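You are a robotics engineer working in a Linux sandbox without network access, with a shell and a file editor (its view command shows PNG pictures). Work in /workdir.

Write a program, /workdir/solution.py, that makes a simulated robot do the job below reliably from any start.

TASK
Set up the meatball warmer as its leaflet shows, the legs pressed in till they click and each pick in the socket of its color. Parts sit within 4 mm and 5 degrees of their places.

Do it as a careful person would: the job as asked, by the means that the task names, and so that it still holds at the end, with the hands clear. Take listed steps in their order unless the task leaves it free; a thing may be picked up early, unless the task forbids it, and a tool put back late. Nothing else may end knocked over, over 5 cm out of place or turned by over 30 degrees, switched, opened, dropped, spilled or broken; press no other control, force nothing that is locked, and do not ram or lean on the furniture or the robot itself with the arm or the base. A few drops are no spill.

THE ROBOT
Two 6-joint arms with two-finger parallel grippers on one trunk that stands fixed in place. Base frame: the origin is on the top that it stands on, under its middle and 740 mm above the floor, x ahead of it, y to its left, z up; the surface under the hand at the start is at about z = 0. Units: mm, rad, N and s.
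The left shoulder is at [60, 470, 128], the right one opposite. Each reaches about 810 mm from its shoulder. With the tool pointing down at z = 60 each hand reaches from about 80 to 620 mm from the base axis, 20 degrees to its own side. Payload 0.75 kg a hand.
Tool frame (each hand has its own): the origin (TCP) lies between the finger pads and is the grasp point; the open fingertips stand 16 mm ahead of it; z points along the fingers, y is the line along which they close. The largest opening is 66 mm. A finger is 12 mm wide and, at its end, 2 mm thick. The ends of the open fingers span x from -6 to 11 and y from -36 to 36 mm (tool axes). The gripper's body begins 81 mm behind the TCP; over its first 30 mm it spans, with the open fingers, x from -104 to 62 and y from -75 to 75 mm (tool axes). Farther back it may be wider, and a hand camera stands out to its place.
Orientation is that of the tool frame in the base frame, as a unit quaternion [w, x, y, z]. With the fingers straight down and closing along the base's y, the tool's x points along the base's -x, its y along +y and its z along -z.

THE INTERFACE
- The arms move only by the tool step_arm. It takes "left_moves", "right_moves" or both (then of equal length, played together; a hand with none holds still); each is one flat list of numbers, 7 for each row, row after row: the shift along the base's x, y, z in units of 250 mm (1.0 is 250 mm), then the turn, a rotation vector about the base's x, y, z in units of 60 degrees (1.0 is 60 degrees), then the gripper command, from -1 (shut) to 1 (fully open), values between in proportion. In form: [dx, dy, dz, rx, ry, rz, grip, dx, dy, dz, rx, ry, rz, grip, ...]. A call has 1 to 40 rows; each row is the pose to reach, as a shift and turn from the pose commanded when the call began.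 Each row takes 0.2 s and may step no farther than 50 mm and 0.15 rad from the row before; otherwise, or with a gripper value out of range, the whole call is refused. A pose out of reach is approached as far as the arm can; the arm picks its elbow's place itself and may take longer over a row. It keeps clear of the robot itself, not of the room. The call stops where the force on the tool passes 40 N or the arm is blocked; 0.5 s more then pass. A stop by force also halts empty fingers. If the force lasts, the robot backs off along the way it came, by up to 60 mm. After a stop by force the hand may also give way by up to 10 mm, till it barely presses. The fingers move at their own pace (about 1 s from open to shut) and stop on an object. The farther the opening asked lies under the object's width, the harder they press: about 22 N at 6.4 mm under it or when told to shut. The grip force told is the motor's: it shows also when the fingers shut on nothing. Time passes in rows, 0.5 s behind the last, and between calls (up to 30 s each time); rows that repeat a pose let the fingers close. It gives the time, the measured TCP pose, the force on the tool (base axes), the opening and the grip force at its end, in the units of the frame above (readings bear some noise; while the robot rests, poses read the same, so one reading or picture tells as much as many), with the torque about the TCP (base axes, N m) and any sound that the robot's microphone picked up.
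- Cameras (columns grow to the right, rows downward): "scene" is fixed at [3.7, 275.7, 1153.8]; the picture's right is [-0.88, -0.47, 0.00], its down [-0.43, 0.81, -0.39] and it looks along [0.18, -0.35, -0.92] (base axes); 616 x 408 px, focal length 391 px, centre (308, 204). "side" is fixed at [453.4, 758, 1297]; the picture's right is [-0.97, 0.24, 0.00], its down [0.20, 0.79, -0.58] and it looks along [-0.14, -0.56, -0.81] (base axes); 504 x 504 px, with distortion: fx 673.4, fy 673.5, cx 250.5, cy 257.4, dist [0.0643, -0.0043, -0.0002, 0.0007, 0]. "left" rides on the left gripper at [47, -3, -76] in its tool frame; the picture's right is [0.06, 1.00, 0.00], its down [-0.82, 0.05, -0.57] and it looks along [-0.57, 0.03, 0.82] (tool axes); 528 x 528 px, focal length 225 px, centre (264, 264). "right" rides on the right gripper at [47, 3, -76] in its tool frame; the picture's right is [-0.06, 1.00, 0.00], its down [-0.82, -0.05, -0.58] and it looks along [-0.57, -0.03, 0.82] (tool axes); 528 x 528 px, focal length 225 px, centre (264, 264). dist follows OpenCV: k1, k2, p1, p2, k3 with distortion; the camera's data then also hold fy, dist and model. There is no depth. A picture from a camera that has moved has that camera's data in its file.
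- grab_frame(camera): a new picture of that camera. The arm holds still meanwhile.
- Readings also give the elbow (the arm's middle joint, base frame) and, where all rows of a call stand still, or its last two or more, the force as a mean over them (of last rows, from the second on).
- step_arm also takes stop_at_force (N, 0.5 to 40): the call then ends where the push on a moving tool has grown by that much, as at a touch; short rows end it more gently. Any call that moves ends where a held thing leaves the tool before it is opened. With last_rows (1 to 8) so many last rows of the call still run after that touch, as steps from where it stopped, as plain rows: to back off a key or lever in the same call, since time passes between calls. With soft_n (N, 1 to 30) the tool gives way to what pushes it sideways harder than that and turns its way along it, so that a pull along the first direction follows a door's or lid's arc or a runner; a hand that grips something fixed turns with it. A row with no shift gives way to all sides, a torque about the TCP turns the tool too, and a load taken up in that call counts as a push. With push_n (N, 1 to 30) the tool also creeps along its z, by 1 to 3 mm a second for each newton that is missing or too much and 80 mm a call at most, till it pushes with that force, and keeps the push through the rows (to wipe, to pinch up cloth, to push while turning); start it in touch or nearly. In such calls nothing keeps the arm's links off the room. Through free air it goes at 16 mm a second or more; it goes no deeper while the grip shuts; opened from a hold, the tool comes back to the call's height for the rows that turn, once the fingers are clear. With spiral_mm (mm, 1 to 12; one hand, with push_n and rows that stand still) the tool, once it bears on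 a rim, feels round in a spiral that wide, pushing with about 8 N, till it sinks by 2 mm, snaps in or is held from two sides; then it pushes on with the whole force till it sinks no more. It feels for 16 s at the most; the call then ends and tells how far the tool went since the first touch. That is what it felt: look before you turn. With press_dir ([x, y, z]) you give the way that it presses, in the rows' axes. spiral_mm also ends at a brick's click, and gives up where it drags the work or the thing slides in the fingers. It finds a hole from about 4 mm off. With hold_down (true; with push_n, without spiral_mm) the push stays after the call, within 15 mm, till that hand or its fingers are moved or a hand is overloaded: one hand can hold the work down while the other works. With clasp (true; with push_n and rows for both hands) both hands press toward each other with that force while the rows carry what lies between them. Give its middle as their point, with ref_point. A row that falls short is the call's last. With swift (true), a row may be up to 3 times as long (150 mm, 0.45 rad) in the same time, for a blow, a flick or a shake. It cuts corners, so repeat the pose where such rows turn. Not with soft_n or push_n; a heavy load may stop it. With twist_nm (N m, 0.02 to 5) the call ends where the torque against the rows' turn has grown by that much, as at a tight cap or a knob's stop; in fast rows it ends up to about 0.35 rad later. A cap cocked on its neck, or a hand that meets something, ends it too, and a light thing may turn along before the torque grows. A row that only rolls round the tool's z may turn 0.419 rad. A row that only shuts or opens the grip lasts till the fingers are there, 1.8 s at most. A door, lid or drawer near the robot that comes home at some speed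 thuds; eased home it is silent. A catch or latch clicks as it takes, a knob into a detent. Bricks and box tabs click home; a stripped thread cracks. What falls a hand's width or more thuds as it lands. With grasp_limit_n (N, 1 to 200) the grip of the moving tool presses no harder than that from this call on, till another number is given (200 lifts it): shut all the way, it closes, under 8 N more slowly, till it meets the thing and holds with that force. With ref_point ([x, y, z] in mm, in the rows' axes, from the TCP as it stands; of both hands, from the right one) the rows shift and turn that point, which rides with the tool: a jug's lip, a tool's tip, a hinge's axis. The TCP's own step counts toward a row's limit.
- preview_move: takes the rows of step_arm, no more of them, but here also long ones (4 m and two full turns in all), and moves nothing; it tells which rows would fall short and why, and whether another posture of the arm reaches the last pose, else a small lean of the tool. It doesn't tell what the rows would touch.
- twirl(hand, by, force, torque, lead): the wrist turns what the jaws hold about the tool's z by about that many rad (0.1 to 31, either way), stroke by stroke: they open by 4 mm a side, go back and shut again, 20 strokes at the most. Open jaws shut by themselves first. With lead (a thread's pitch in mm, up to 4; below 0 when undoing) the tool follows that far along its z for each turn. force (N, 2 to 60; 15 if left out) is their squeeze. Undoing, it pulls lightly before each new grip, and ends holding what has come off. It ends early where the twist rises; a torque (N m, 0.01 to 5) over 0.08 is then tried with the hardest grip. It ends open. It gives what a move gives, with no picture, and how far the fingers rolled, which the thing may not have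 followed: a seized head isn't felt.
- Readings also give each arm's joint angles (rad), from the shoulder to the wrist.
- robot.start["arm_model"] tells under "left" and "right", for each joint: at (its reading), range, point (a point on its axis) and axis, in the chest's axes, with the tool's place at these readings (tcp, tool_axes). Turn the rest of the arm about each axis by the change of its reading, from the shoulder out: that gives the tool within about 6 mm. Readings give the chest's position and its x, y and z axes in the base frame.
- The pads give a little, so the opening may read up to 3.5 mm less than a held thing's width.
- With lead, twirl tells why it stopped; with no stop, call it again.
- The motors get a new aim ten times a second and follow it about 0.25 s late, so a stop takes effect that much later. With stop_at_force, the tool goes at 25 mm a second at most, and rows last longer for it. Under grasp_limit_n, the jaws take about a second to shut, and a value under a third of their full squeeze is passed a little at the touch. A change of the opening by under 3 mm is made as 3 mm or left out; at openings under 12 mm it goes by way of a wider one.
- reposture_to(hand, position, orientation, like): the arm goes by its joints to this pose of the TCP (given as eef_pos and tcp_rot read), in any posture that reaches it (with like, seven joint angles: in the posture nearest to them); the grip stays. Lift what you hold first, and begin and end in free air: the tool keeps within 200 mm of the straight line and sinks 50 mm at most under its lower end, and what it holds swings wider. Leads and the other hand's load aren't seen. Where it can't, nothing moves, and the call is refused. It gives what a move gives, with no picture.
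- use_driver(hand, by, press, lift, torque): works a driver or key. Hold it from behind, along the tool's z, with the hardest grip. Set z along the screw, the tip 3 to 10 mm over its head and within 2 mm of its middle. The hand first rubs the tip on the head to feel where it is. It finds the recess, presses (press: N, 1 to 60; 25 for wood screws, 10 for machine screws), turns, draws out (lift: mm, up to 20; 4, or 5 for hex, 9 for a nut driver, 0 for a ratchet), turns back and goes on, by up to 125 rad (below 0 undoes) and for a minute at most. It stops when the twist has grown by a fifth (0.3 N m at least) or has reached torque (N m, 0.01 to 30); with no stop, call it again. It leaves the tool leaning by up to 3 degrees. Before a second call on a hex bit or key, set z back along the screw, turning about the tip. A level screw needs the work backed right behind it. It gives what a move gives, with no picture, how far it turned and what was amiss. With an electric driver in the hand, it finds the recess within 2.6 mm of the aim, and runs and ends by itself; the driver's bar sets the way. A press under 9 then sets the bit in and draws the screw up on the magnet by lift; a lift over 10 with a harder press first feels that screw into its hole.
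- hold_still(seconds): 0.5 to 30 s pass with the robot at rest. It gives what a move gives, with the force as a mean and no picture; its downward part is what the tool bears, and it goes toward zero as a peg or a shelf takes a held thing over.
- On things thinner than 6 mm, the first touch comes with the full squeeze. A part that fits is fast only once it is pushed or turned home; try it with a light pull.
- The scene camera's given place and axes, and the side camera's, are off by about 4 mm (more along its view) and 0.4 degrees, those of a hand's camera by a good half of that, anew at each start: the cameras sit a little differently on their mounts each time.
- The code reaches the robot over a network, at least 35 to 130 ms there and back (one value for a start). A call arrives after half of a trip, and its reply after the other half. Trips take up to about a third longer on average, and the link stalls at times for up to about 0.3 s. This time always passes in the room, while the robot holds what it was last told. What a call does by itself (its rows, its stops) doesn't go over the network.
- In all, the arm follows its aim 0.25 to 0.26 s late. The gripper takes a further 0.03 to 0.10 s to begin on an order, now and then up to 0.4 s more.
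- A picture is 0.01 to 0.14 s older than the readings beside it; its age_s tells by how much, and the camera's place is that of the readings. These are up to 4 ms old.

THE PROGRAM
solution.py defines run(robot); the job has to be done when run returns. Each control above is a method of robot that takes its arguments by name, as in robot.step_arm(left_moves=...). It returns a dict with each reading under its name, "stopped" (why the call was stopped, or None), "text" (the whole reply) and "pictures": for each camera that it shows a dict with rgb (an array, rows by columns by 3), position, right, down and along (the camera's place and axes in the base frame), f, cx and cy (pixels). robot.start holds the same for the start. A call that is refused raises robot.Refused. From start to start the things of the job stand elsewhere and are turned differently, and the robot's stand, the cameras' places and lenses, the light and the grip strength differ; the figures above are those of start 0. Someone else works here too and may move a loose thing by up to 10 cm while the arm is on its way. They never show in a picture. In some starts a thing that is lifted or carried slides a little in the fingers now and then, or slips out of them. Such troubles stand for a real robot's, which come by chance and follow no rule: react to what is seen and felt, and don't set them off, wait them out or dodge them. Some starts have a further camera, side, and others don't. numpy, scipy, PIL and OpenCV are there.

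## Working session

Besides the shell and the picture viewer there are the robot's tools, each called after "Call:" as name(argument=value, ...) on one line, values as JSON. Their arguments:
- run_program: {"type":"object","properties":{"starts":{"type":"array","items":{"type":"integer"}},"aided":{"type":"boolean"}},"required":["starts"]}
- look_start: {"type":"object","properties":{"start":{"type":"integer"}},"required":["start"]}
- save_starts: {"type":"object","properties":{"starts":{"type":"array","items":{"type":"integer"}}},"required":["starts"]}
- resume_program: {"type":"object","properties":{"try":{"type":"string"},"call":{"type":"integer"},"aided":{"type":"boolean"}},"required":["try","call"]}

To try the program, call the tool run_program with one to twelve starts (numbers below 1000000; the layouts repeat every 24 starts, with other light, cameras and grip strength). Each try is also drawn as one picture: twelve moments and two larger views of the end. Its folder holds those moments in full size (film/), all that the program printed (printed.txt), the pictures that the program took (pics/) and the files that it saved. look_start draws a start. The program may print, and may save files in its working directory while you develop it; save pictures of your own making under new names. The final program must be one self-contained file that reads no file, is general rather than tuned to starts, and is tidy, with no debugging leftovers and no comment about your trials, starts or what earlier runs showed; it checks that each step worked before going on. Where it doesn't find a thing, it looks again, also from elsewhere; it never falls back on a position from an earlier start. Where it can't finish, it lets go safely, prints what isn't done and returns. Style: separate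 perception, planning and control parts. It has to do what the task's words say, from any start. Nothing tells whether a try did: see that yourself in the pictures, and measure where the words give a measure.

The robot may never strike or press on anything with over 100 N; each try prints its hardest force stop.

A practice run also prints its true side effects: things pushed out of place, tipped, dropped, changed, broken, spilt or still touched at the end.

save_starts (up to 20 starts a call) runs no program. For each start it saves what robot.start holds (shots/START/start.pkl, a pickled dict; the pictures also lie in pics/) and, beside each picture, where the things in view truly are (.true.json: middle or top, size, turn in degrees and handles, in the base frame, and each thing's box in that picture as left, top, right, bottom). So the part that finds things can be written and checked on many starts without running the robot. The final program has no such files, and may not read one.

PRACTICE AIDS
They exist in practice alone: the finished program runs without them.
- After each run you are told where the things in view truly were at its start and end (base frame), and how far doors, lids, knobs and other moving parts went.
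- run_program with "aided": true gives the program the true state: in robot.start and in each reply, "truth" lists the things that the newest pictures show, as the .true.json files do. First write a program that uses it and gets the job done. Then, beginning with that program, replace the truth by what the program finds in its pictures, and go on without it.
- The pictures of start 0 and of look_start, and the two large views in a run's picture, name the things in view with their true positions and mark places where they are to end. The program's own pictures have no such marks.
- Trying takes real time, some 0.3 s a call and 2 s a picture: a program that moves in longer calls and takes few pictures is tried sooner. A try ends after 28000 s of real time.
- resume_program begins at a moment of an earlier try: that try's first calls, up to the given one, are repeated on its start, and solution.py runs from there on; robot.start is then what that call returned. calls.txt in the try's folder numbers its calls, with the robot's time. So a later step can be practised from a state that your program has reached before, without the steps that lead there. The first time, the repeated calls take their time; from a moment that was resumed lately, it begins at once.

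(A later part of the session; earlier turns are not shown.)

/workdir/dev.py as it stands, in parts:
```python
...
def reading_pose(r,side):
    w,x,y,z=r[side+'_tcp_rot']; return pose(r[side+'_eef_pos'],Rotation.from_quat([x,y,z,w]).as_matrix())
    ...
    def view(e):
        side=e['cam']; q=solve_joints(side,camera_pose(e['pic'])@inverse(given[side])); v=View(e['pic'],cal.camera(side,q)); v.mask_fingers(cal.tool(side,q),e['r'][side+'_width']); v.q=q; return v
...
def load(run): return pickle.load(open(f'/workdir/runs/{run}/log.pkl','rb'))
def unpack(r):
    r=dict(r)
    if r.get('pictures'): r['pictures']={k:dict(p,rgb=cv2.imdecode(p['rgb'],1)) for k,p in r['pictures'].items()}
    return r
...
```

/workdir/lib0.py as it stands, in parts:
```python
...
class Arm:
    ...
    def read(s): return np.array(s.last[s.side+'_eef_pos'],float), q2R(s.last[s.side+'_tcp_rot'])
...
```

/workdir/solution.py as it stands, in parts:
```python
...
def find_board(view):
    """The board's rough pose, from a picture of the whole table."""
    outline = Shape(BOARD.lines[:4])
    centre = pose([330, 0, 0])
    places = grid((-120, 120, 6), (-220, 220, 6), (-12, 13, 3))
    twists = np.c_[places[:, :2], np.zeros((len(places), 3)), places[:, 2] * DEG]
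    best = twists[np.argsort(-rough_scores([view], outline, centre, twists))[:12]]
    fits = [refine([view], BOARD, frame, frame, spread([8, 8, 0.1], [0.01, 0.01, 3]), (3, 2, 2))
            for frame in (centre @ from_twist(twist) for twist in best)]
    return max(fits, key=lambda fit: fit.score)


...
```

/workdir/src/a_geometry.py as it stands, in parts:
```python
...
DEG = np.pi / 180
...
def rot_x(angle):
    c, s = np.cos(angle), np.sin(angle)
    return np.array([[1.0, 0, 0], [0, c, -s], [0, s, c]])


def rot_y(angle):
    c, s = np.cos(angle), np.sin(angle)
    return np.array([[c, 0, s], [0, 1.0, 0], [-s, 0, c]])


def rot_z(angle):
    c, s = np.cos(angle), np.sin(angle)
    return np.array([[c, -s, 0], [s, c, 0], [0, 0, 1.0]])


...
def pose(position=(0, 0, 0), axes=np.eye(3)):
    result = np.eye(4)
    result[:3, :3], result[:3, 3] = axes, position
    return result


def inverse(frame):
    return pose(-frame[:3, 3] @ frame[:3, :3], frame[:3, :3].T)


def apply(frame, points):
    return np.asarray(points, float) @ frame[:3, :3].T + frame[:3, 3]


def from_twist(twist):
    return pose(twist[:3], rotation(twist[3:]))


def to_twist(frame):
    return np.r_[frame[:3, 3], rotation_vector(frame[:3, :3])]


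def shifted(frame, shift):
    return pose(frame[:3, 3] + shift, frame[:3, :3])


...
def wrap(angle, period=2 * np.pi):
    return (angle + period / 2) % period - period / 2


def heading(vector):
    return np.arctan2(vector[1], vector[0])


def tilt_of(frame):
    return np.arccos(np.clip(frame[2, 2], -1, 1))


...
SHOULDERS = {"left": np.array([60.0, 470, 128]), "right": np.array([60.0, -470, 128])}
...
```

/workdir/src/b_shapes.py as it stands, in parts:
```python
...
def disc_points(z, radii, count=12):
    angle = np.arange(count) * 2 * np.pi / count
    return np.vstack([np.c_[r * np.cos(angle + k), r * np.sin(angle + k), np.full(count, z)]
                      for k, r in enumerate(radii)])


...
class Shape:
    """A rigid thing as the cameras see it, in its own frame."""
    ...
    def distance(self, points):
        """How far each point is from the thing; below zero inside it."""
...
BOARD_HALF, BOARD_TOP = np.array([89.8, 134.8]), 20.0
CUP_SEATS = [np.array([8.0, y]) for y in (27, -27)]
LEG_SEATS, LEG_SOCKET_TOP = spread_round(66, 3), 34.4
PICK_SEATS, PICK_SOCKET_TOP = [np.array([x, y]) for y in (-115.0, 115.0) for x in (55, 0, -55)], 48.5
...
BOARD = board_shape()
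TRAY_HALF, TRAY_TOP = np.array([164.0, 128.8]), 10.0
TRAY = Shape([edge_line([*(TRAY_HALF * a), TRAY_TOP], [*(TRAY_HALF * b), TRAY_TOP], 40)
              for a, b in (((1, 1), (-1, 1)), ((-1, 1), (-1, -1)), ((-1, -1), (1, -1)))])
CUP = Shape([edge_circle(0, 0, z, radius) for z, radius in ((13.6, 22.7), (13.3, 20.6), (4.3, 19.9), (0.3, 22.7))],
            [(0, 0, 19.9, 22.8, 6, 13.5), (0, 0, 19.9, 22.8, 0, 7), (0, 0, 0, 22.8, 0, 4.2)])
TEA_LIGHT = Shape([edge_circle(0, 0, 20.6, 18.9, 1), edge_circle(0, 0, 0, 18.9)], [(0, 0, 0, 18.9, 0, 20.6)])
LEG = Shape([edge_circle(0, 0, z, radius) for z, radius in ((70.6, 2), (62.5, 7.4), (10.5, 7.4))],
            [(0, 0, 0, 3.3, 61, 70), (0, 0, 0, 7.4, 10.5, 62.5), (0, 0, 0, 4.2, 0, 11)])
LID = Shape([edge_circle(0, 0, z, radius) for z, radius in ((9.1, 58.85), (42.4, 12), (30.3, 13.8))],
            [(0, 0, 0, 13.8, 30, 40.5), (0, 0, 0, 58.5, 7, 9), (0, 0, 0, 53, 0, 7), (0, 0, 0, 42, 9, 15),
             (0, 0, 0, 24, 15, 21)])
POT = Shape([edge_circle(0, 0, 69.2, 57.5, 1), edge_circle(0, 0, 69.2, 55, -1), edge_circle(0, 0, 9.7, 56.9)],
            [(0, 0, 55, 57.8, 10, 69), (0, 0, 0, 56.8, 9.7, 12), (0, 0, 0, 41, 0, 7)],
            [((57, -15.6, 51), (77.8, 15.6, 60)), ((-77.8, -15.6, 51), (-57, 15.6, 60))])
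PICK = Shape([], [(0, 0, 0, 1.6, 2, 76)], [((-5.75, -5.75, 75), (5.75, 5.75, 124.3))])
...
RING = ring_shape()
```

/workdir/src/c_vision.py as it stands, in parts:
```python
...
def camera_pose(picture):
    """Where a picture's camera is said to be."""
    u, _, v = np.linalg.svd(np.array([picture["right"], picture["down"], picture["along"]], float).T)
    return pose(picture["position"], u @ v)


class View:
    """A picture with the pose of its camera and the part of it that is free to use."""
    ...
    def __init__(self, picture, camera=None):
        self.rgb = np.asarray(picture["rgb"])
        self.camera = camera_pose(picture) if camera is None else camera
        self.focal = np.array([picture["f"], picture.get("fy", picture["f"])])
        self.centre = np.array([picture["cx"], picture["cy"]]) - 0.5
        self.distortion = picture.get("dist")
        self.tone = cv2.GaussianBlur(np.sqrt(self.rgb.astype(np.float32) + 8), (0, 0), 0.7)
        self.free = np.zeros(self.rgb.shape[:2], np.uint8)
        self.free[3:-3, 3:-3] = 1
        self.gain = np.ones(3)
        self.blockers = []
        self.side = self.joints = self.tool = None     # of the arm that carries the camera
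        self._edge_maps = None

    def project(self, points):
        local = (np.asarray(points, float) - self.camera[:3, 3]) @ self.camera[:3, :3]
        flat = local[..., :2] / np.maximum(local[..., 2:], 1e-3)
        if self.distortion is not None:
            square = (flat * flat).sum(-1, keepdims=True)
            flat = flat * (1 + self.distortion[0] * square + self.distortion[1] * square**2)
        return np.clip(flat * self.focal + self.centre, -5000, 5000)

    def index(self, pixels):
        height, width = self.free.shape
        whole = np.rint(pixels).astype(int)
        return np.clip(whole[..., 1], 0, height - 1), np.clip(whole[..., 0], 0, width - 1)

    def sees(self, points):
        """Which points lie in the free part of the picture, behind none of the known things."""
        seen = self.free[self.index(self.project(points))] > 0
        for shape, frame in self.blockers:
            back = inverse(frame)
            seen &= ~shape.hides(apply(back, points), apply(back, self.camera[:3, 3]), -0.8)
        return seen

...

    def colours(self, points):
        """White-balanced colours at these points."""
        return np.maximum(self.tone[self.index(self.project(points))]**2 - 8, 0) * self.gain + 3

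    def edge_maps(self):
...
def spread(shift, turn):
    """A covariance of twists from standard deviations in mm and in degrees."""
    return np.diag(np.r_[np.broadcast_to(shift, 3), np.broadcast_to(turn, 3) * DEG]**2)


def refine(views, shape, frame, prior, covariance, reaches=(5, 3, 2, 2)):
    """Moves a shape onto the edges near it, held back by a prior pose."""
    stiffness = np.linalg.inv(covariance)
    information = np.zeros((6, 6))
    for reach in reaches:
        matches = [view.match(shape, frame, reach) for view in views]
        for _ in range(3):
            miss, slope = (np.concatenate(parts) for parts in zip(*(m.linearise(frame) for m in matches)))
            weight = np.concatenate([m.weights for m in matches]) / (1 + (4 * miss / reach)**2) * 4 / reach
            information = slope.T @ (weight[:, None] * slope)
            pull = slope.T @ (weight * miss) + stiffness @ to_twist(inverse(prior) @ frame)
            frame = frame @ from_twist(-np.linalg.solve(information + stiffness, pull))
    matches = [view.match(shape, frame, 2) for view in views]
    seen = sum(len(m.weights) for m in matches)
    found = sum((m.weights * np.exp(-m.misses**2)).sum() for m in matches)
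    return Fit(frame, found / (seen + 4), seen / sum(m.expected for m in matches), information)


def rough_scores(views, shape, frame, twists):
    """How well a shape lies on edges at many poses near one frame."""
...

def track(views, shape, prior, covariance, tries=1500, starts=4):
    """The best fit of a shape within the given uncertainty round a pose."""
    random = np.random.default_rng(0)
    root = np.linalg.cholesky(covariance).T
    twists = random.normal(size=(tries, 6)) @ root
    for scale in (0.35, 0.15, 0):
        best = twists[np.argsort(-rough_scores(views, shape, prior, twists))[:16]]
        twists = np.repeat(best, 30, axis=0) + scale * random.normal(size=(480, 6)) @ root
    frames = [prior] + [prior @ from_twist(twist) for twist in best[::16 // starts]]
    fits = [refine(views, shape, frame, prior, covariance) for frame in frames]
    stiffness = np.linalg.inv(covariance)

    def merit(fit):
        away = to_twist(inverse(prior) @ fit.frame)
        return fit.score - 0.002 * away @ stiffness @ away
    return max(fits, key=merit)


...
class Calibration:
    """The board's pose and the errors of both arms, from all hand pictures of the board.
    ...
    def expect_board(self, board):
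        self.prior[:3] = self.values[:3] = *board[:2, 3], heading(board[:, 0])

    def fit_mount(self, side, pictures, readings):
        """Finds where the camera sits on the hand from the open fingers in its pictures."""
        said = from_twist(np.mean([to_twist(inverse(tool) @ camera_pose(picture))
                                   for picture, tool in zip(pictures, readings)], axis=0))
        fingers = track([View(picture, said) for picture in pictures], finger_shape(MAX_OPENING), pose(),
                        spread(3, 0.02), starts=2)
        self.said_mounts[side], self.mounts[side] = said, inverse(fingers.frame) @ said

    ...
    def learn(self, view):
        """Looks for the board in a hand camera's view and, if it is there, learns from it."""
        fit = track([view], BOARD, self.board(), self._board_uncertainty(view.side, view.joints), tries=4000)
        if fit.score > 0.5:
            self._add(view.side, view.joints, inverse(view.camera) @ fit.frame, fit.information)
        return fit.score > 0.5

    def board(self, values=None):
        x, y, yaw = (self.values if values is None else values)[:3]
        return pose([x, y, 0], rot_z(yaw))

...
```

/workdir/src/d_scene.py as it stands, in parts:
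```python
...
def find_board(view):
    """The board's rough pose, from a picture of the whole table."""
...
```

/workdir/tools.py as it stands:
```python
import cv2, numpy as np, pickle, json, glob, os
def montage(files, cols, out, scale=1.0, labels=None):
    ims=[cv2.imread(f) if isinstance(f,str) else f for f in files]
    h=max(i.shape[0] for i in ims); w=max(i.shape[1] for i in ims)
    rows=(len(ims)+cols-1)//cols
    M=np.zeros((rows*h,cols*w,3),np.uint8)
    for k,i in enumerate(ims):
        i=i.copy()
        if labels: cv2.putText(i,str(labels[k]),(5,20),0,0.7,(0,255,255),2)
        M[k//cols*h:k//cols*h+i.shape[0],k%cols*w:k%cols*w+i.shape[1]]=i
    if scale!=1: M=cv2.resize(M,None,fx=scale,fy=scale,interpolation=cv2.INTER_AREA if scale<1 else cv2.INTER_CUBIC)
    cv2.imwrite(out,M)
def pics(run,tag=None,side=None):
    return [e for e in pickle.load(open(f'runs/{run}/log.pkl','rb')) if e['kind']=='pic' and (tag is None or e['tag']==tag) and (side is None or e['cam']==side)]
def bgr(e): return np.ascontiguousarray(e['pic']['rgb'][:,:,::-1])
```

View /workdir/tmp/m.png

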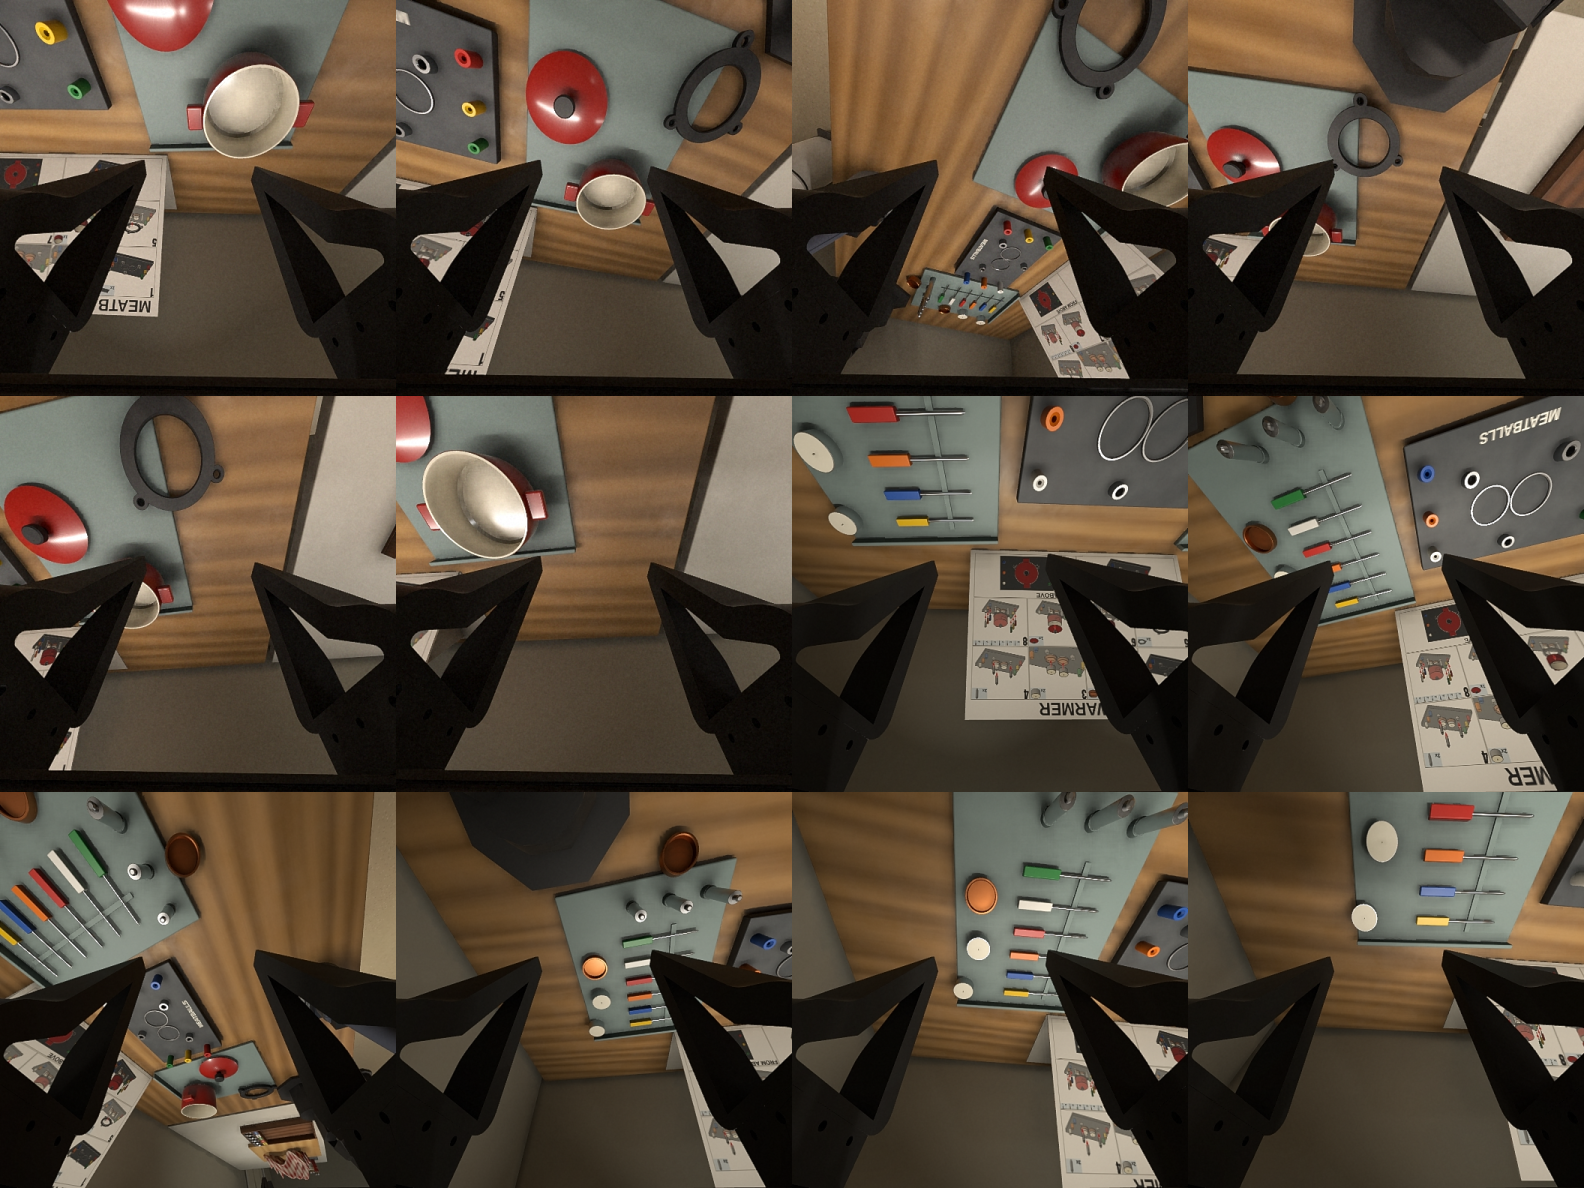

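```bash
cd /workdir; cat > cache8.py <<'E'
from dev import *
import time
def build(k):
    L=load(f'008_start{k}'); S=unpack(L[0][2])
    cal=Calibration({s:inverse(reading_pose(S,s))@camera_pose(S['pictures'][s]) for s in ('left','right')})
    cal.expect_board(find_board(View(S['pictures']['scene'])).frame)
    P={'left':[],'right':[],'scene':[]}; last=S
    for name,kw,r in L[1:]:
        if name=='step_arm' and 'refused' not in r: last=r
        if name=='grab_frame': c=kw['camera']; P[c].append((unpack(r)['pictures'][c],reading_pose(last,c) if c!='scene' else None,r.get('truth')))
    for s in ('left','right'):
        cal.fit_mount(s,[p[0] for p in P[s][:7]],[p[1] for p in P[s][:7]])
        for p in P[s][:7]: cal.learn(cal.view(s,p[0],65.9))
    return dict(cal=cal.__dict__,P=P,truth=S['truth'])
for k in range(int(sys.argv[1]),12,2):
    t=time.time(); pickle.dump(build(k),open(f'tmp/c8_{k}.pkl','wb')); print(k,time.time()-t)
E
export OMP_NUM_THREADS=1 OPENBLAS_NUM_THREADS=1; (python3 cache8.py 0 & python3 cache8.py 1; wait)
cat >> dev.py <<'E'
def c8(k):
    D=pickle.load(open(f'/workdir/tmp/c8_{k}.pkl','rb')); cal=Calibration({}); cal.__dict__.update(D['cal'])
    V={s:[cal.view(s,p[0],65.9) for p in D['P'][s]] for s in ('left','right')}
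    for s in V:
        for v,p in zip(V[s],D['P'][s]): v.truth=p[2]
    return cal,V,D
E
```

```text
1 9.788392543792725
3 8.158730506896973
5 9.363758087158203
7 8.996689081192017
9 8.584812641143799
11 10.266128540039062
0 10.843734502792358
2 7.877279996871948
4 8.15215253829956
6 11.655653715133667
8 10.296734809875488
10 9.891015768051147
```

```bash
cd /workdir; cat > col.py <<'E'
from dev import *
SH={'candle cup':(CUP,6.8),'tea light':(TEA_LIGHT,10.3),'leg':(LEG,35.3),'pot ring':(RING,4.5),'small pot':(POT,34.6),'pot lid':(LID,21.2)}
PATCH={'candle cup':disc_points(4.3,(6,13),6),'tea light':disc_points(20.6,(7,14),6),'leg':np.array([[0,0,z] for z in range(18,58,4)],float),'pot ring':disc_points(9,(51,),12),'small pot':disc_points(45,(35,45),6),'pot lid':disc_points(12,(38,50),6),'pick':np.array([[0,0,z] for z in range(82,120,4)],float)}
def tframe(t):
    if 'pick' in t['name']:
        return pose(t['centre'],rot_x(90*DEG))@pose([0,0,-62.3])
    sh,h=SH[t['name']]
    return pose(t['centre'],rot_z(t['yaw']*DEG))@pose([0,0,-h])
if __name__=='__main__':
  out=[]
  for k in range(12):
    cal,V,D=c8(k)
    for s in V:
        bp=apply(cal.board(),[[x,y,20] for x in (-45,-25,40,70) for y in (-85,-70,70,85)])
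        C=np.vstack([v.colours(bp)[v.sees(bp)] for v in V[s][:7]]); b=np.median(C,0)
        per=[np.median(v.colours(bp)[v.sees(bp)],0).mean() for v in V[s][:7] if v.sees(bp).any()]
        print(k,s,b,b/b.mean(),np.round(per))
        for v in V[s]: v.gain=b.mean()/b
        views=V[s][7:]
        for t in views[-1].truth+[t for t in D['truth'] if t['name'] not in [u['name'] for u in views[-1].truth]]:
            if (t['centre'][1]>0)!=(s=='left'): continue
            n='pick' if 'pick' in t['name'] else t['name']; f=tframe(t)
            for v in views:
                p=apply(f,PATCH[n]); ok=v.sees(p)
                if ok.mean()>.7: out.append((k,t['name'],np.median(v.colours(p)[ok],0),b.mean()))
        for nm,pp in (('tray',apply(cal.board(),[[x,y*(1 if s=='left' else -1),10] for x in (-100,0,100) for y in (200,300,400)])),('table',apply(cal.board(),[[x,y*(1 if s=='left' else -1),0] for x in (-220,-200) for y in (180,220,260)]))):
            for v in views:
                ok=v.sees(pp)
                if ok.sum()>3: out.append((k,nm,np.median(v.colours(pp)[ok],0),b.mean()))
  pickle.dump(out,open('tmp/col.pkl','wb'))
E
python3 col.py; python3 - <<'E'
import pickle,numpy as np,cv2
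o=pickle.load(open('/workdir/tmp/col.pkl','rb')); np.set_printoptions(precision=2,suppress=True)
for n in sorted({x[1] for x in o}):
    C=np.array([x[2] for x in o if x[1]==n]); B=np.array([x[3] for x in o if x[1]==n]); ch=C/C.sum(1,keepdims=True)
    hsv=cv2.cvtColor(C[None].astype(np.float32),cv2.COLOR_RGB2HSV)[0]; h=(hsv[:,0]+40)%360-40
    q=[2,15,50,85,98]
    print('%-12s'%n,len(C),'h',np.percentile(h,q).round(),'s',np.percentile(hsv[:,1],q),'v',np.percentile(hsv[:,2],q).round(),'rel',np.percentile(hsv[:,2]/B,q))
E
```

```text
0 left [94.06 86.02 78.21] [1.09 1.   0.91] [86. 77. 73. 84. 90. 94. 89.]
0 right [87.29 83.13 79.5 ] [1.05 1.   0.95] [89. 74. 81. 91. 90. 67. 69.]
1 left [85.9  82.58 76.98] [1.05 1.01 0.94] [83. 67. 66. 80. 88. 91. 85.]
1 right [81.16 77.64 73.71] [1.05 1.   0.95] [85. 66. 77. 84. 89. 68. 66.]
2 left [85.89 88.55 85.9 ] [0.99 1.02 0.99] [88. 80. 74. 79. 91. 92. 94.]
2 right [96.82 92.67 84.63] [1.06 1.01 0.93] [100.  85.  98.  91.  99.  80.  70.]
3 left [93.   89.7  85.99] [1.04 1.   0.96] [ 83.  75.  78.  94. 103.  95. 103.]
3 right [97.75 96.31 91.63] [1.03 1.01 0.96] [105.  85.  98. 104. 102.  75.  74.]
4 left [86.53 81.84 74.  ] [1.07 1.01 0.92] [84. 68. 65. 77. 74. 88. 82.]
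4 right [86.54 81.62 74.07] [1.07 1.01 0.92] [86. 76. 85. 81. 86. 67. 67.]
5 left [114.86 108.11 104.8 ] [1.05 0.99 0.96] [124.  88.  88. 115. 115. 107. 106.]
5 right [104.55  95.64  90.92] [1.08 0.99 0.94] [107.  89. 108.  96. 119.  81.  78.]
6 left [ 97.47 100.29  96.3 ] [0.99 1.02 0.98] [ 98.  81.  79. 103.  94. 103. 103.]
6 right [87.31 78.93 67.77] [1.12 1.01 0.87] [91. 72. 82. 76. 78. 70. 66.]
7 left [83.82 74.52 68.15] [1.11 0.99 0.9 ] [69. 71. 61. 75. 77. 90. 79.]
7 right [79.4 73.8 67.7] [1.08 1.   0.92] [82. 64. 75. 76. 76. 64. 65.]
8 left [89.25 90.52 87.84] [1.   1.01 0.98] [ 91.  91.  71.  85.  81.  91. 101.]
8 right [71.83 76.17 77.  ] [0.96 1.02 1.03] [87. 68. 80. 74. 82. 66. 72.]
9 left [81.99 78.72 74.69] [1.04 1.   0.95] [82. 68. 72. 75. 78. 83. 78.]
9 right [86.08 83.58 78.63] [1.04 1.01 0.95] [94. 76. 83. 80. 89. 80. 68.]
10 left [84.1  81.02 77.57] [1.04 1.   0.96] [86. 73. 72. 78. 86. 91. 75.]
10 right [94.44 89.76 84.68] [1.05 1.   0.94] [104.  83.  94.  88.  92.  76.  78.]
11 left [115.99 108.41  97.81] [1.08 1.01 0.91] [107.  84.  99. 105. 115. 130. 113.]
11 right [109.32 102.56  91.6 ] [1.08 1.01 0.91] [125.  89.  95. 110. 107.  89.  84.]
blue pick    64 h [188. 219. 221. 224. 225.] s [0.11 0.34 0.59 0.64 0.66] v [ 32.  43. 144. 177. 192.] rel [0.41 0.56 1.63 1.95 2.15]
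candle cup   68 h [20. 22. 23. 25. 28.] s [0.57 0.63 0.69 0.81 0.87] v [ 55.  74. 104. 226. 244.] rel [0.67 0.85 1.22 2.72 2.94]
green pick   48 h [107. 117. 125. 127. 136.] s [0.07 0.19 0.41 0.57 0.62] v [ 26.  41. 105. 143. 181.] rel [0.35 0.52 1.18 1.56 1.97]
leg          142 h [ 29.  48. 127. 158. 161.] s [0.03 0.06 0.08 0.1  0.23] v [ 53.  61.  77.  92. 105.] rel [0.71 0.77 0.88 1.   1.24]
orange pick  58 h [19. 21. 22. 24. 35.] s [0.11 0.57 0.71 0.8  0.87] v [ 42.  59. 190. 228. 242.] rel [0.54 0.69 2.15 2.48 2.66]
pot lid      25 h [2. 3. 3. 4. 5.] s [0.65 0.67 0.71 0.75 0.77] v [135. 139. 147. 174. 187.] rel [1.57 1.6  1.76 1.84 1.86]
pot ring     42 h [ 4. 20. 30. 39. 72.] s [0.02 0.04 0.06 0.12 0.27] v [ 50.  56.  67.  83. 102.] rel [0.55 0.63 0.78 0.93 1.12]
red pick     63 h [ 2.  3.  3.  6. 59.] s [0.06 0.42 0.68 0.73 0.83] v [ 37.  55. 154. 194. 222.] rel [0.48 0.67 1.8  2.14 2.47]
small pot    42 h [16. 38. 39. 41. 43.] s [0.15 0.18 0.21 0.25 0.47] v [ 86. 116. 132. 155. 177.] rel [0.97 1.1  1.54 1.72 1.83]
table        41 h [26. 30. 31. 31. 33.] s [0.48 0.49 0.51 0.53 0.57] v [ 91. 114. 129. 151. 179.] rel [1.13 1.31 1.55 1.7  1.84]
tea light    96 h [37. 38. 40. 44. 49.] s [0.1  0.11 0.13 0.14 0.16] v [124. 167. 188. 219. 234.] rel [1.62 1.97 2.27 2.45 2.6 ]
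tray         144 h [ 12.  41. 153. 176. 219.] s [0.03 0.06 0.08 0.13 0.26] v [ 95. 107. 126. 146. 168.] rel [1.18 1.33 1.45 1.59 1.85]
white pick   46 h [ 26.  34.  48. 103. 162.] s [0.02 0.03 0.06 0.1  0.17] v [ 43.  52. 208. 237. 251.] rel [0.58 0.63 2.31 2.59 2.77]
yellow pick  62 h [42. 43. 46. 48. 59.] s [0.23 0.56 0.77 0.86 0.9 ] v [ 43.  50. 177. 216. 238.] rel [0.55 0.66 1.94 2.42 2.61]
```

```bash
cd /workdir; python3 - <<'E'
import re
s=open('src/c_vision.py').read()
s=s.replace('''    def colours(self, points):
        """White-balanced colours at these points."""
        return np.maximum(self.tone[self.index(self.project(points))]**2 - 8, 0) * self.gain + 3
''','''    def colours(self, points):
        """The colours at these points, as shares of those of the board's grey top."""
        return (np.maximum(self.tone[self.index(self.project(points))]**2 - 8, 0) + 3) / self.grey
''').replace("self.gain = np.ones(3)","self.grey = np.ones(3)")
open('src/c_vision.py','w').write(s)
E
cat > src/d_scene.py <<'E'


# --------------------------------------------------------------------------------------------
# Perception: what is where
# --------------------------------------------------------------------------------------------

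@dataclass(eq=False)
class Colour:
    """Ranges of hue (degrees), saturation and brightness (the board's top has 1)."""
    name: str
    hue: tuple = (-40, 320)
    saturation: tuple = (0, 1)
    brightness: tuple = (0.4, 9)

    def fits(self, colours):
        hsv = cv2.cvtColor(colours.reshape(1, -1, 3).astype(np.float32), cv2.COLOR_RGB2HSV)[0]
        hsv[:, 0] = (hsv[:, 0] + 40) % 360 - 40
        low, high = np.array([self.hue, self.saturation, self.brightness]).T
        return ((hsv >= low) & (hsv <= high)).all(1).reshape(colours.shape[:-1])

    def share(self, views, points):
        """For sets of points, the share of their sightings that have this colour."""
        hits, seen = 0, 0.25 * points.shape[-2]
        for view in views:
            free = view.free[view.index(view.project(points))] > 0
            hits, seen = hits + (self.fits(view.colours(points)) & free).sum(-1), seen + free.sum(-1)
        return hits / seen


RED = Colour("red", (-12, 11), (0.33, 1))
PALETTE = [RED, Colour("orange", (13, 28), (0.5, 1), (1.2, 9)), Colour("yellow", (37, 60), (0.42, 1)),
           Colour("green", (95, 145), (0.2, 1)), Colour("blue", (205, 245), (0.25, 1)),
           Colour("white", saturation=(0, 0.18), brightness=(1.85, 9))]
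BROWN = Colour("brown", (12, 28), (0.56, 1), (0.3, 9))
WAX = Colour("cream", (15, 70), (0.04, 0.25), (1.4, 9))
ENAMEL = Colour("cream", (25, 60), (0.1, 0.38), (0.7, 9))
DARK = Colour("dark", saturation=(0, 0.3), brightness=(0.25, 1.1))

UPRIGHT = pose()


def lying(height):
    return pose([0, 0, height], rot_y(90 * DEG))


def axis_points(bottom, top):
    return np.c_[np.zeros((9, 2)), np.roll(np.linspace(bottom, top, 9), -4)]


@dataclass(eq=False)
class Kind:
    name: str
    shape: Shape
    symmetry: int          # how many turns about its axis leave it the same; 0 if it is round
    patch: np.ndarray      # points that show its colour
    halo: np.ndarray       # points round them that don't
    rests: tuple           # how it can lie on level ground, the likeliest way first

    def headings(self, rest):
        """The turns on the ground that a search has to try."""
        symmetry = self.symmetry if tilt_of(rest) < 0.1 else 1
        return np.arange(0, 360 / symmetry, 15) * DEG if symmetry else [0.0]


CUPS = Kind("candle cup", CUP, 0, disc_points(12, (5, 15), 6), disc_points(12, (33,)), (UPRIGHT,))
TEA_LIGHTS = Kind("tea light", TEA_LIGHT, 0, disc_points(20.6, (6, 14), 6), disc_points(20.6, (28,)), (UPRIGHT,))
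LEGS = Kind("leg", LEG, 0, axis_points(16, 52), disc_points(34, (15,)), (UPRIGHT,))
RINGS = Kind("pot ring", RING, 3, disc_points(9, (51,), 16), disc_points(9, (30, 72)), (UPRIGHT,))
POTS = Kind("pot", POT, 2, disc_points(68, (25, 49)), disc_points(68, (66,)), (UPRIGHT,))
LIDS = Kind("lid", LID, 0, disc_points(12, (40, 53)), disc_points(9, (68,)), (UPRIGHT,))
PICKS = Kind("pick", PICK, 4, axis_points(80, 120), np.r_[disc_points(100, (14,), 6), [[0, 0, 66], [0, 0, 133]]],
             (lying(5.75),))


@dataclass(eq=False)
class Part:
    kind: Kind
    colour: Colour
    frame: np.ndarray = None     # None while its place is not known
    placed: bool = False

    def __str__(self):
        return f"{self.colour.name} {self.kind.name}" if self.kind is PICKS else self.kind.name

    @property
    def centre(self):
        return apply(self.frame, self.kind.shape.centre)


BOARD_SOLID = Shape(tubes=BOARD.tubes + [(*seat, 24.4, 26.5, BOARD_TOP, 24.3) for seat in CUP_SEATS]
                    + [(*seat, 0, 9.3, BOARD_TOP, 23) for seat in LEG_SEATS],
                    boxes=[((*-BOARD_HALF, 0), (*BOARD_HALF, BOARD_TOP))])
TRAY_SOLID = Shape(boxes=[((*-TRAY_HALF, 0), (*TRAY_HALF, TRAY_TOP)),
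                          ((TRAY_HALF[0] - 6, -TRAY_HALF[1], 0), (*TRAY_HALF, 24))])
LEAFLET = Shape(boxes=[((200, -215, 0), (350, 215, 480))])     # in the board's frame
ROBOT_BODY = Shape(tubes=[(0, 0, 0, 60, 0, 900)] + [(x, y, 0, radius, 0, top) for x, y, _ in SHOULDERS.values()
                                                    for radius, top in ((92, 45), (65, 170))])
WALLS = Shape(boxes=[((-200, -900, 0), (900, -655, 900)), ((680, -900, 0), (900, 900, 900))])
UNSURVEYED = Shape(boxes=[((0, -700, 0), (700, 700, 95))])


def grid(*ranges):
    return np.stack(np.meshgrid(*(np.arange(*limits, dtype=float) for limits in ranges)), -1).reshape(-1, len(ranges))


def fit_flat(views, shape, outline, centre, places):
    """The best fit of a level thing, tried at places (x, y, degrees) round a frame."""
    twists = np.c_[places[:, :2], np.zeros((len(places), 3)), places[:, 2] * DEG]
    best = twists[np.argsort(-rough_scores(views, outline, centre, twists))[:12]]
    fits = [refine(views, shape, frame, frame, spread([8, 8, 0.1], [0.01, 0.01, 3]), (3, 2, 2))
            for frame in (centre @ from_twist(twist) for twist in best)]
    return max(fits, key=lambda fit: fit.score)


def find_board(view):
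    """The board's rough pose, from a picture of the whole table."""
    return fit_flat([view], BOARD, Shape(BOARD.lines[:4]), pose([330, 0, 0]),
                    grid((-120, 120, 6), (-220, 220, 6), (-12, 13, 3)))


def find_tray(views, board, outward):
    """The tray on one side of the board."""
    return fit_flat(views, TRAY, TRAY, board @ pose([0, 300 * outward, 0]),
                    grid((-60, 61, 4), (-60, 61, 4), (-8, 9, 1.5)))


def board_grey(views, board):
    """The colour that the board's bare top has in one camera's views."""
    points = apply(board, [[x, y, BOARD_TOP] for x in (-45, -25, 40, 70) for y in (-85, -70, 70, 85)])
    return np.median(np.vstack([(view.colours(points) * view.grey)[view.sees(points)] for view in views]), axis=0)


def socket_colours(views, board):
    """Which colour of the palette each pick socket has."""
    tops = [apply(board, disc_points(PICK_SOCKET_TOP, (6.5,)) + [*seat, 0]) for seat in PICK_SEATS]
    shares = np.array([colour.share(views, np.array(tops)) for colour in PALETTE])
    return {PALETTE[row]: PICK_SEATS[column] for row, column in zip(*linear_sum_assignment(-shares))}


class Scene:
    """What is known of the table."""
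    TABLE = grid((40, 600, 4), (-640, 640, 4))
    LEAST_MERIT = 0.3

    def __init__(self, calibration):
        self.calibration = calibration
        self.trays = []
        self.parts = ([Part(POTS, ENAMEL), Part(LIDS, RED), Part(RINGS, DARK)]
                      + [Part(kind, colour) for kind, colour in [(CUPS, BROWN), (TEA_LIGHTS, WAX)] * 2]
                      + [Part(LEGS, DARK) for _ in LEG_SEATS] + [Part(PICKS, colour) for colour in PALETTE])

    @property
    def board(self):
        return self.calibration.board()

    def others(self, without=None):
        return [(part.kind.shape, part.frame) for part in self.parts
                if part is not without and part.frame is not None]

    def obstacles(self, without=None):
        fixed = [(BOARD_SOLID, self.board), (LEAFLET, self.board), (ROBOT_BODY, pose()), (WALLS, pose())]
        return (fixed + ([(TRAY_SOLID, tray) for tray in self.trays] or [(UNSURVEYED, pose())])
                + self.others(without))

    def ground(self, places):
        """The height of the table, a tray or the board at these places."""
        heights = np.zeros(len(places))
        for frame, half, top in [(self.board, BOARD_HALF, BOARD_TOP)] + [(t, TRAY_HALF, TRAY_TOP) for t in self.trays]:
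            heights[(np.abs((places - frame[:2, 3]) @ frame[:2, :2]) < half).all(1)] = top
        return heights

    def merit(self, part, views, fit):
        """How sure it is that a fit shows this part, from 0 to 1."""
        return fit.score * np.sqrt(part.colour.share(views, apply(fit.frame, part.kind.patch)))

    def search(self, part, views, places=TABLE):
        """Looks for a part at these places; gives its likeliest pose and the merit of that."""
        shape, best = part.kind.shape, (None, 0.0)
        for rest in part.kind.rests:
            doubt = spread(4, 5 if shape.radius > 50 else 10)
            for frame in self._suspects(part, views, places, rest, doubt):
                fit = track(views, shape, frame, doubt, tries=800, starts=2, pivot=shape.centre)
                if self._vacant(part, fit.frame):
                    best = max(best, (fit.frame, self.merit(part, views, fit)), key=lambda found: found[1])
        return best

    def _vacant(self, part, frame):
        """Whether the part could be there, without reaching into another."""
        points = apply(frame, np.r_[part.kind.patch, part.kind.shape.skin])
        return all((shape.distance(apply(inverse(other), points)) < -1).mean() < 0.08
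                   and np.linalg.norm(apply(other, shape.centre) - apply(frame, part.kind.shape.centre)) > 8
                   for shape, other in self.others(part))

    def _suspects(self, part, views, places, rest, doubt, count=3):
        """The poses at which the part's colour and edges show best."""
        kind = part.kind
        patch, halo = apply(rest, kind.patch), apply(rest, kind.halo)
        marks = np.c_[places, self.ground(places) + patch[0, 2]]
        marks = marks[part.colour.share(views, marks[:, None]) > 0.3]
        options = []
        for angle in kind.headings(rest) if len(marks) else []:
            inside, outside = (marks[:, None] + (points - patch[0]) @ rot_z(angle).T for points in (patch, halo))
            contrast = part.colour.share(views, inside) - 0.6 * part.colour.share(views, outside)
            for _ in range(8):
                best = contrast.argmax()
                options.append((contrast[best], pose(marks[best], rot_z(angle)) @ shifted(rest, -patch[0])))
                contrast[np.linalg.norm(marks - marks[best], axis=1) < 16] = -1
        options = [option for option in sorted(options, key=lambda option: -option[0])
                   if option[0] > 0.15 and self._vacant(part, option[1])][:24]
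        twists = about(kind.shape.centre, np.random.default_rng(0).normal(size=(200, 6)) @ np.sqrt(doubt))
        options.sort(key=lambda option: -option[0] * rough_scores(views, kind.shape, option[1], twists).max())
        return [frame for _, frame in options[:count]]
E
python3 - <<'E'
s=open('/workdir/src/c_vision.py').read()
s=s.replace('''def refine(views''','''def about(pivot, twists):
    """Twists of a frame that are the same as these twists about a point of it."""
    return np.c_[twists[:, :3] + np.cross(pivot, twists[:, 3:]), twists[:, 3:]]


def refine(views''')
s=s.replace('''def track(views, shape, prior, covariance, tries=1500, starts=4):
    """The best fit of a shape within the given uncertainty round a pose."""
    random = np.random.default_rng(0)
    root = np.linalg.cholesky(covariance).T
''','''def track(views, shape, prior, covariance, tries=1500, starts=4, pivot=(0, 0, 0)):
    """The best fit of a shape within the given uncertainty round a pose, taken about a point of it."""
    random = np.random.default_rng(0)
    root = about(pivot, np.linalg.cholesky(covariance).T)
    covariance = root.T @ root
''')
open('/workdir/src/c_vision.py','w').write(s)
E
cat > det.py <<'E'
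from dev import *
import time
def err(part,truth):
    T=[t for t in truth if str(part).split()[-1] in t['name'] and (part.kind is not PICKS or part.colour.name in t['name']) and (part.kind is not POTS or 'small' in t['name'])]
    c=apply(part.frame,[0,0,{PICKS:62.3,LEGS:35.3,LIDS:21.2,POTS:34.6,RINGS:4.5,CUPS:6.8,TEA_LIGHTS:10.3}[part.kind]])
    t=min(T,key=lambda t:np.linalg.norm(c-t['centre'])); return c-t['centre'],tilt_of(part.frame)/DEG-t['tilt'],wrap(heading(part.frame[:,0])/DEG-t['yaw'],360/max(part.kind.symmetry,1)) if part.kind in (POTS,RINGS) else 0
if __name__=='__main__':
  for k in map(int,sys.argv[1:]):
    cal,V,D=c8(k); sc=Scene(cal); t0=time.time()
    for s in V:
        g=board_grey(V[s][:7],cal.board())
        for v in V[s]: v.grey=g
    F=[find_tray(V[s][7:],cal.board(),o) for s,o in (('left',1),('right',-1))]; sc.trays=[f.frame for f in F]
    print(k,'trays',[(to_twist(inverse(cal.board())@f.frame)[[0,1,5]]/[1,1,DEG],round(f.score,2)) for f in F],' '.join('%s%s'%(c.name[0],[tuple(x) for x in PICK_SEATS].index(tuple(p))) for c,p in socket_colours(V['left'][:7]+V['right'][:7],cal.board()).items()))
    truth={}
    for tr in [D['truth']]+[v.truth for s in V for v in V[s]]:
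        for n in {t['name'] for t in tr}:
            new=[t for t in tr if t['name']==n]
            if len(new)>=len(truth.get(n,[])): truth[n]=new
    truth=sum(truth.values(),[]); out=[]
    for p in sc.parts:
        views=V['left' if p.kind in (POTS,LIDS,RINGS) else 'right'][7:]
        for v in views: v.blockers=sc.others(p)
        p.frame,m=sc.search(p,views)
        if p.frame is None: out.append(f'{p}: NONE'); continue
        e,et,ey=err(p,truth); out.append('%s %.2f e%.1f t%d%s%s'%(str(p).split()[-1][:4],m,np.linalg.norm(e),et,' y%d'%ey if ey else '',' !!!' if np.linalg.norm(e)>4 or abs(et)>8 else ''))
    print('   ','| '.join(out),'%.0fs'%(time.time()-t0))
E
export OMP_NUM_THREADS=1 OPENBLAS_NUM_THREADS=1; (python3 det.py 0 1 2 3 4 5 > tmp/a.txt 2>&1 & python3 det.py 6 7 8 9 10 11 > tmp/b.txt 2>&1; wait); cat tmp/a.txt tmp/b.txt
```

```text
0 trays [(array([ 13.94, 299.64,   0.02]), np.float64(0.57)), (array([  14.36, -299.79,   -0.08]), np.float64(0.66))] r5 o1 y4 g3 b2 w0
    pot 0.75 e2.5 t0 y0| lid 0.81 e2.2 t0| ring 0.79 e9.0 t0 y-30 !!!| cup 0.72 e3.2 t1| ligh 0.75 e3.7 t0| cup 0.64 e2.7 t0| ligh 0.75 e3.5 t0| leg 0.62 e2.6 t0| leg 0.61 e2.7 t0| leg 0.32 e343.9 t14 !!!| pick 0.71 e2.9 t0| pick 0.73 e4.1 t2 !!!| pick 0.81 e4.2 t0 !!!| pick 0.68 e2.7 t1| pick 0.73 e3.2 t0| pick 0.67 e2.8 t1 49s
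1 trays [(array([-12.42, 346.3 ,   8.16]), np.float64(0.69)), (array([  14.91, -300.  ,    0.04]), np.float64(0.76))] r5 o1 y4 g3 b2 w0
    pot 0.73 e3.1 t0 y0| lid 0.80 e2.8 t0| ring 0.74 e6.4 t0 y-29 !!!| cup 0.71 e9.5 t1 !!!| ligh 0.71 e9.7 t0 !!!| cup 0.39 e9.8 t-2 !!!| ligh 0.70 e9.8 t0 !!!| leg 0.64 e8.0 t0 !!!| leg 0.64 e7.5 t0 !!!| leg 0.63 e8.5 t0 !!!| pick 0.72 e9.2 t0 !!!| pick 0.71 e9.2 t0 !!!| pick 0.81 e8.5 t1 !!!| pick 0.69 e8.8 t0 !!!| pick 0.77 e8.4 t1 !!!| pick 0.65 e9.3 t0 !!! 62s
2 trays [(array([  9.26, 299.57,   0.13]), np.float64(0.43)), (array([  12.71, -299.55,   -0.09]), np.float64(0.68))] r5 o1 y4 g3 b2 w0
    pot 0.51 e4.6 t0 y0 !!!| lid 0.55 e6.0 t0 !!!| ring 0.51 e11.3 t0 y-30 !!!| cup 0.54 e4.1 t2 !!!| ligh 0.71 e4.1 t1 !!!| cup 0.52 e4.4 t3 !!!| ligh 0.69 e3.9 t2| leg 0.50 e4.0 t1 !!!| leg 0.48 e4.9 t0 !!!| leg 0.46 e778.4 t4 !!!| pick 0.62 e4.9 t-1 !!!| pick 0.66 e3.8 t0| pick 0.78 e3.5 t0| pick 0.55 e4.8 t3 !!!| pick 0.71 e3.5 t1| pick 0.55 e6.7 t0 !!! 50s
3 trays [(array([ -8.3 , 308.02,   2.32]), np.float64(0.51)), (array([  -0.87, -295.98,    2.64]), np.float64(0.69))] r5 o1 y4 g3 b2 w0
    pot 0.65 e10.7 t1 y0 !!!| lid 0.71 e7.7 t0 !!!| ring 0.65 e13.1 t0 y-31 !!!| cup 0.74 e6.2 t1 !!!| ligh 0.75 e9.1 t0 !!!| cup 0.63 e2.7 t0| ligh 0.71 e7.8 t1 !!!| leg 0.65 e2.2 t0| leg 0.65 e3.3 t0| leg 0.37 e533.0 t6 !!!| pick 0.66 e5.7 t0 !!!| pick 0.63 e6.8 t0 !!!| pick 0.77 e8.6 t0 !!!| pick 0.60 e5.4 t4 !!!| pick 0.75 e7.2 t0 !!!| pick 0.70 e4.5 t0 !!! 52s
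4 trays [(array([ 15.56, 301.03,  -0.01]), np.float64(0.65)), (array([  14.4 , -300.01,   -0.88]), np.float64(0.55))] r5 o1 y4 g3 b2 w0
    pot 0.65 e3.6 t0 y0| lid 0.77 e2.9 t0| ring 0.69 e6.0 t0 y-29 !!!| cup 0.48 e6.0 t4 !!!| ligh 0.58 e5.9 t1 !!!| cup 0.48 e7.0 t1 !!!| ligh 0.46 e7.1 t4 !!!| leg 0.56 e6.2 t1 !!!| leg 0.49 e5.8 t0 !!!| leg 0.52 e321.2 t17 !!!| pick 0.65 e5.8 t-1 !!!| pick 0.64 e7.0 t-3 !!!| pick 0.69 e7.3 t-2 !!!| pick 0.57 e4.8 t-1 !!!| pick 0.68 e4.6 t0 !!!| pick 0.53 e5.0 t-4 !!! 47s
5 trays [(array([  0.14, 321.95,  -0.52]), np.float64(0.45)), (array([  16.02, -299.51,    0.04]), np.float64(0.69))] r5 o1 y4 g3 b2 w0
    pot 0.56 e1.8 t0 y0| lid 0.64 e0.5 t0| ring 0.59 e8.8 t0 y-30 !!!| cup 0.71 e3.7 t1| ligh 0.71 e3.4 t0| cup 0.70 e2.8 t1| ligh 0.69 e3.0 t1| leg 0.60 e1.9 t0| leg 0.57 e2.4 t0| leg 0.54 e3.2 t1| pick 0.62 e3.7 t-2| pick 0.64 e3.0 t0| pick 0.75 e2.3 t0| pick 0.60 e2.8 t1| pick 0.69 e2.5 t-2| pick 0.65 e1.6 t0 48s
6 trays [(array([ -1.69, 323.51,   1.84]), np.float64(0.58)), (array([  13.17, -299.56,   -0.09]), np.float64(0.65))] r5 o1 y4 g3 b2 w0
    pot 0.52 e7.0 t0 y0 !!!| lid 0.64 e6.1 t0 !!!| ring 0.60 e10.2 t1 y-31 !!!| cup 0.70 e2.7 t1| ligh 0.69 e4.6 t0 !!!| cup 0.56 e3.4 t8 !!!| ligh 0.68 e3.5 t1| leg 0.56 e1.6 t0| leg 0.55 e0.8 t0| leg 0.39 e337.3 t19 !!!| pick 0.69 e3.2 t0| pick 0.66 e3.9 t0| pick 0.76 e4.5 t0 !!!| pick 0.62 e2.6 t1| pick 0.73 e4.2 t0 !!!| pick 0.61 e2.9 t1 54s
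7 trays [(array([ -5.21, 299.1 ,   0.62]), np.float64(0.61)), (array([  14.2 , -300.03,   -0.11]), np.float64(0.67))] r5 o1 y4 g3 b2 w0
    pot 0.66 e3.5 t0 y0| lid 0.70 e1.9 t0| ring 0.66 e10.0 t0 y-29 !!!| cup 0.67 e6.7 t1 !!!| ligh 0.72 e7.5 t0 !!!| cup 0.58 e5.1 t1 !!!| ligh 0.27 e535.3 t37 !!!| leg 0.59 e4.8 t0 !!!| leg 0.57 e4.2 t0 !!!| leg 0.40 e782.2 t3 !!!| pick 0.75 e5.6 t2 !!!| pick 0.72 e6.3 t1 !!!| pick 0.82 e6.2 t0 !!!| pick 0.70 e5.8 t1 !!!| pick 0.78 e6.2 t0 !!!| pick 0.63 e6.2 t0 !!! 53s
8 trays [(array([  0.24, 326.22,  -2.8 ]), np.float64(0.58)), (array([   5.21, -313.72,    1.17]), np.float64(0.47))] r5 o1 y4 g3 b2 w0
    pot 0.62 e17.4 t0 y-1 !!!| lid 0.74 e14.9 t0 !!!| ring 0.71 e18.6 t0 y-29 !!!| cup 0.61 e5.8 t0 !!!| ligh 0.51 e10.7 t7 !!!| cup 0.52 e7.2 t2 !!!| ligh 0.50 e8.9 t1 !!!| leg 0.50 e7.8 t0 !!!| leg 0.47 e6.0 t0 !!!| leg 0.41 e344.8 t15 !!!| pick 0.57 e7.2 t0 !!!| pick 0.54 e7.0 t1 !!!| pick 0.57 e8.0 t-2 !!!| pick 0.55 e7.1 t1 !!!| pick 0.55 e7.7 t-1 !!!| pick 0.55 e6.6 t-1 !!! 53s
9 trays [(array([ 15.75, 301.03,  -0.04]), np.float64(0.6)), (array([  14.6 , -300.37,    0.04]), np.float64(0.66))] r5 o1 y4 g3 b2 w0
    pot 0.63 e3.9 t0 y0| lid 0.72 e3.8 t0| ring 0.66 e5.2 t0 y-30 !!!| cup 0.69 e4.1 t1 !!!| ligh 0.72 e3.9 t1| cup 0.40 e7.4 t-5 !!!| ligh 0.71 e3.6 t0| leg 0.61 e3.6 t0| leg 0.58 e3.9 t0| leg 0.54 e4.0 t0| pick 0.72 e4.0 t2| pick 0.70 e4.4 t0 !!!| pick 0.78 e3.9 t0| pick 0.63 e4.3 t1 !!!| pick 0.72 e4.7 t0 !!!| pick 0.49 e2.8 t-2 46s
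10 trays [(array([ 16.07, 300.76,   0.02]), np.float64(0.69)), (array([  16.12, -300.01,    0.11]), np.float64(0.69))] r5 o1 y4 g3 b2 w0
    pot 0.76 e2.1 t0 y0| lid 0.80 e1.5 t0| ring 0.74 e8.4 t0 y-30 !!!| cup 0.64 e2.7 t1| ligh 0.67 e2.9 t0| cup 0.62 e2.7 t0| ligh 0.65 e2.6 t2| leg 0.56 e1.9 t1| leg 0.50 e2.2 t1| leg 0.45 e3.1 t1| pick 0.71 e2.6 t1| pick 0.66 e2.3 t2| pick 0.77 e4.7 t3 !!!| pick 0.48 e5.0 t-2 !!!| pick 0.69 e4.6 t2 !!!| pick 0.62 e1.7 t0 44s
11 trays [(array([ 14.86, 299.63,   0.04]), np.float64(0.48)), (array([  -1.61, -306.45,    0.12]), np.float64(0.69))] r5 o1 y4 g3 b2 w0
    pot 0.55 e11.1 t0 y-12 !!!| lid 0.65 e9.9 t1 !!!| ring 0.65 e2.9 t0 y-30| cup 0.73 e5.9 t0 !!!| ligh 0.75 e4.5 t0 !!!| cup 0.72 e3.5 t1| ligh 0.70 e4.4 t0 !!!| leg 0.62 e4.8 t0 !!!| leg 0.62 e4.7 t0 !!!| leg 0.30 e204.5 t13 !!!| pick 0.70 e5.4 t0 !!!| pick 0.62 e5.0 t0 !!!| pick 0.66 e5.6 t0 !!!| pick 0.54 e4.4 t1 !!!| pick 0.68 e5.4 t0 !!!| pick 0.67 e5.5 t0 !!! 51s
```

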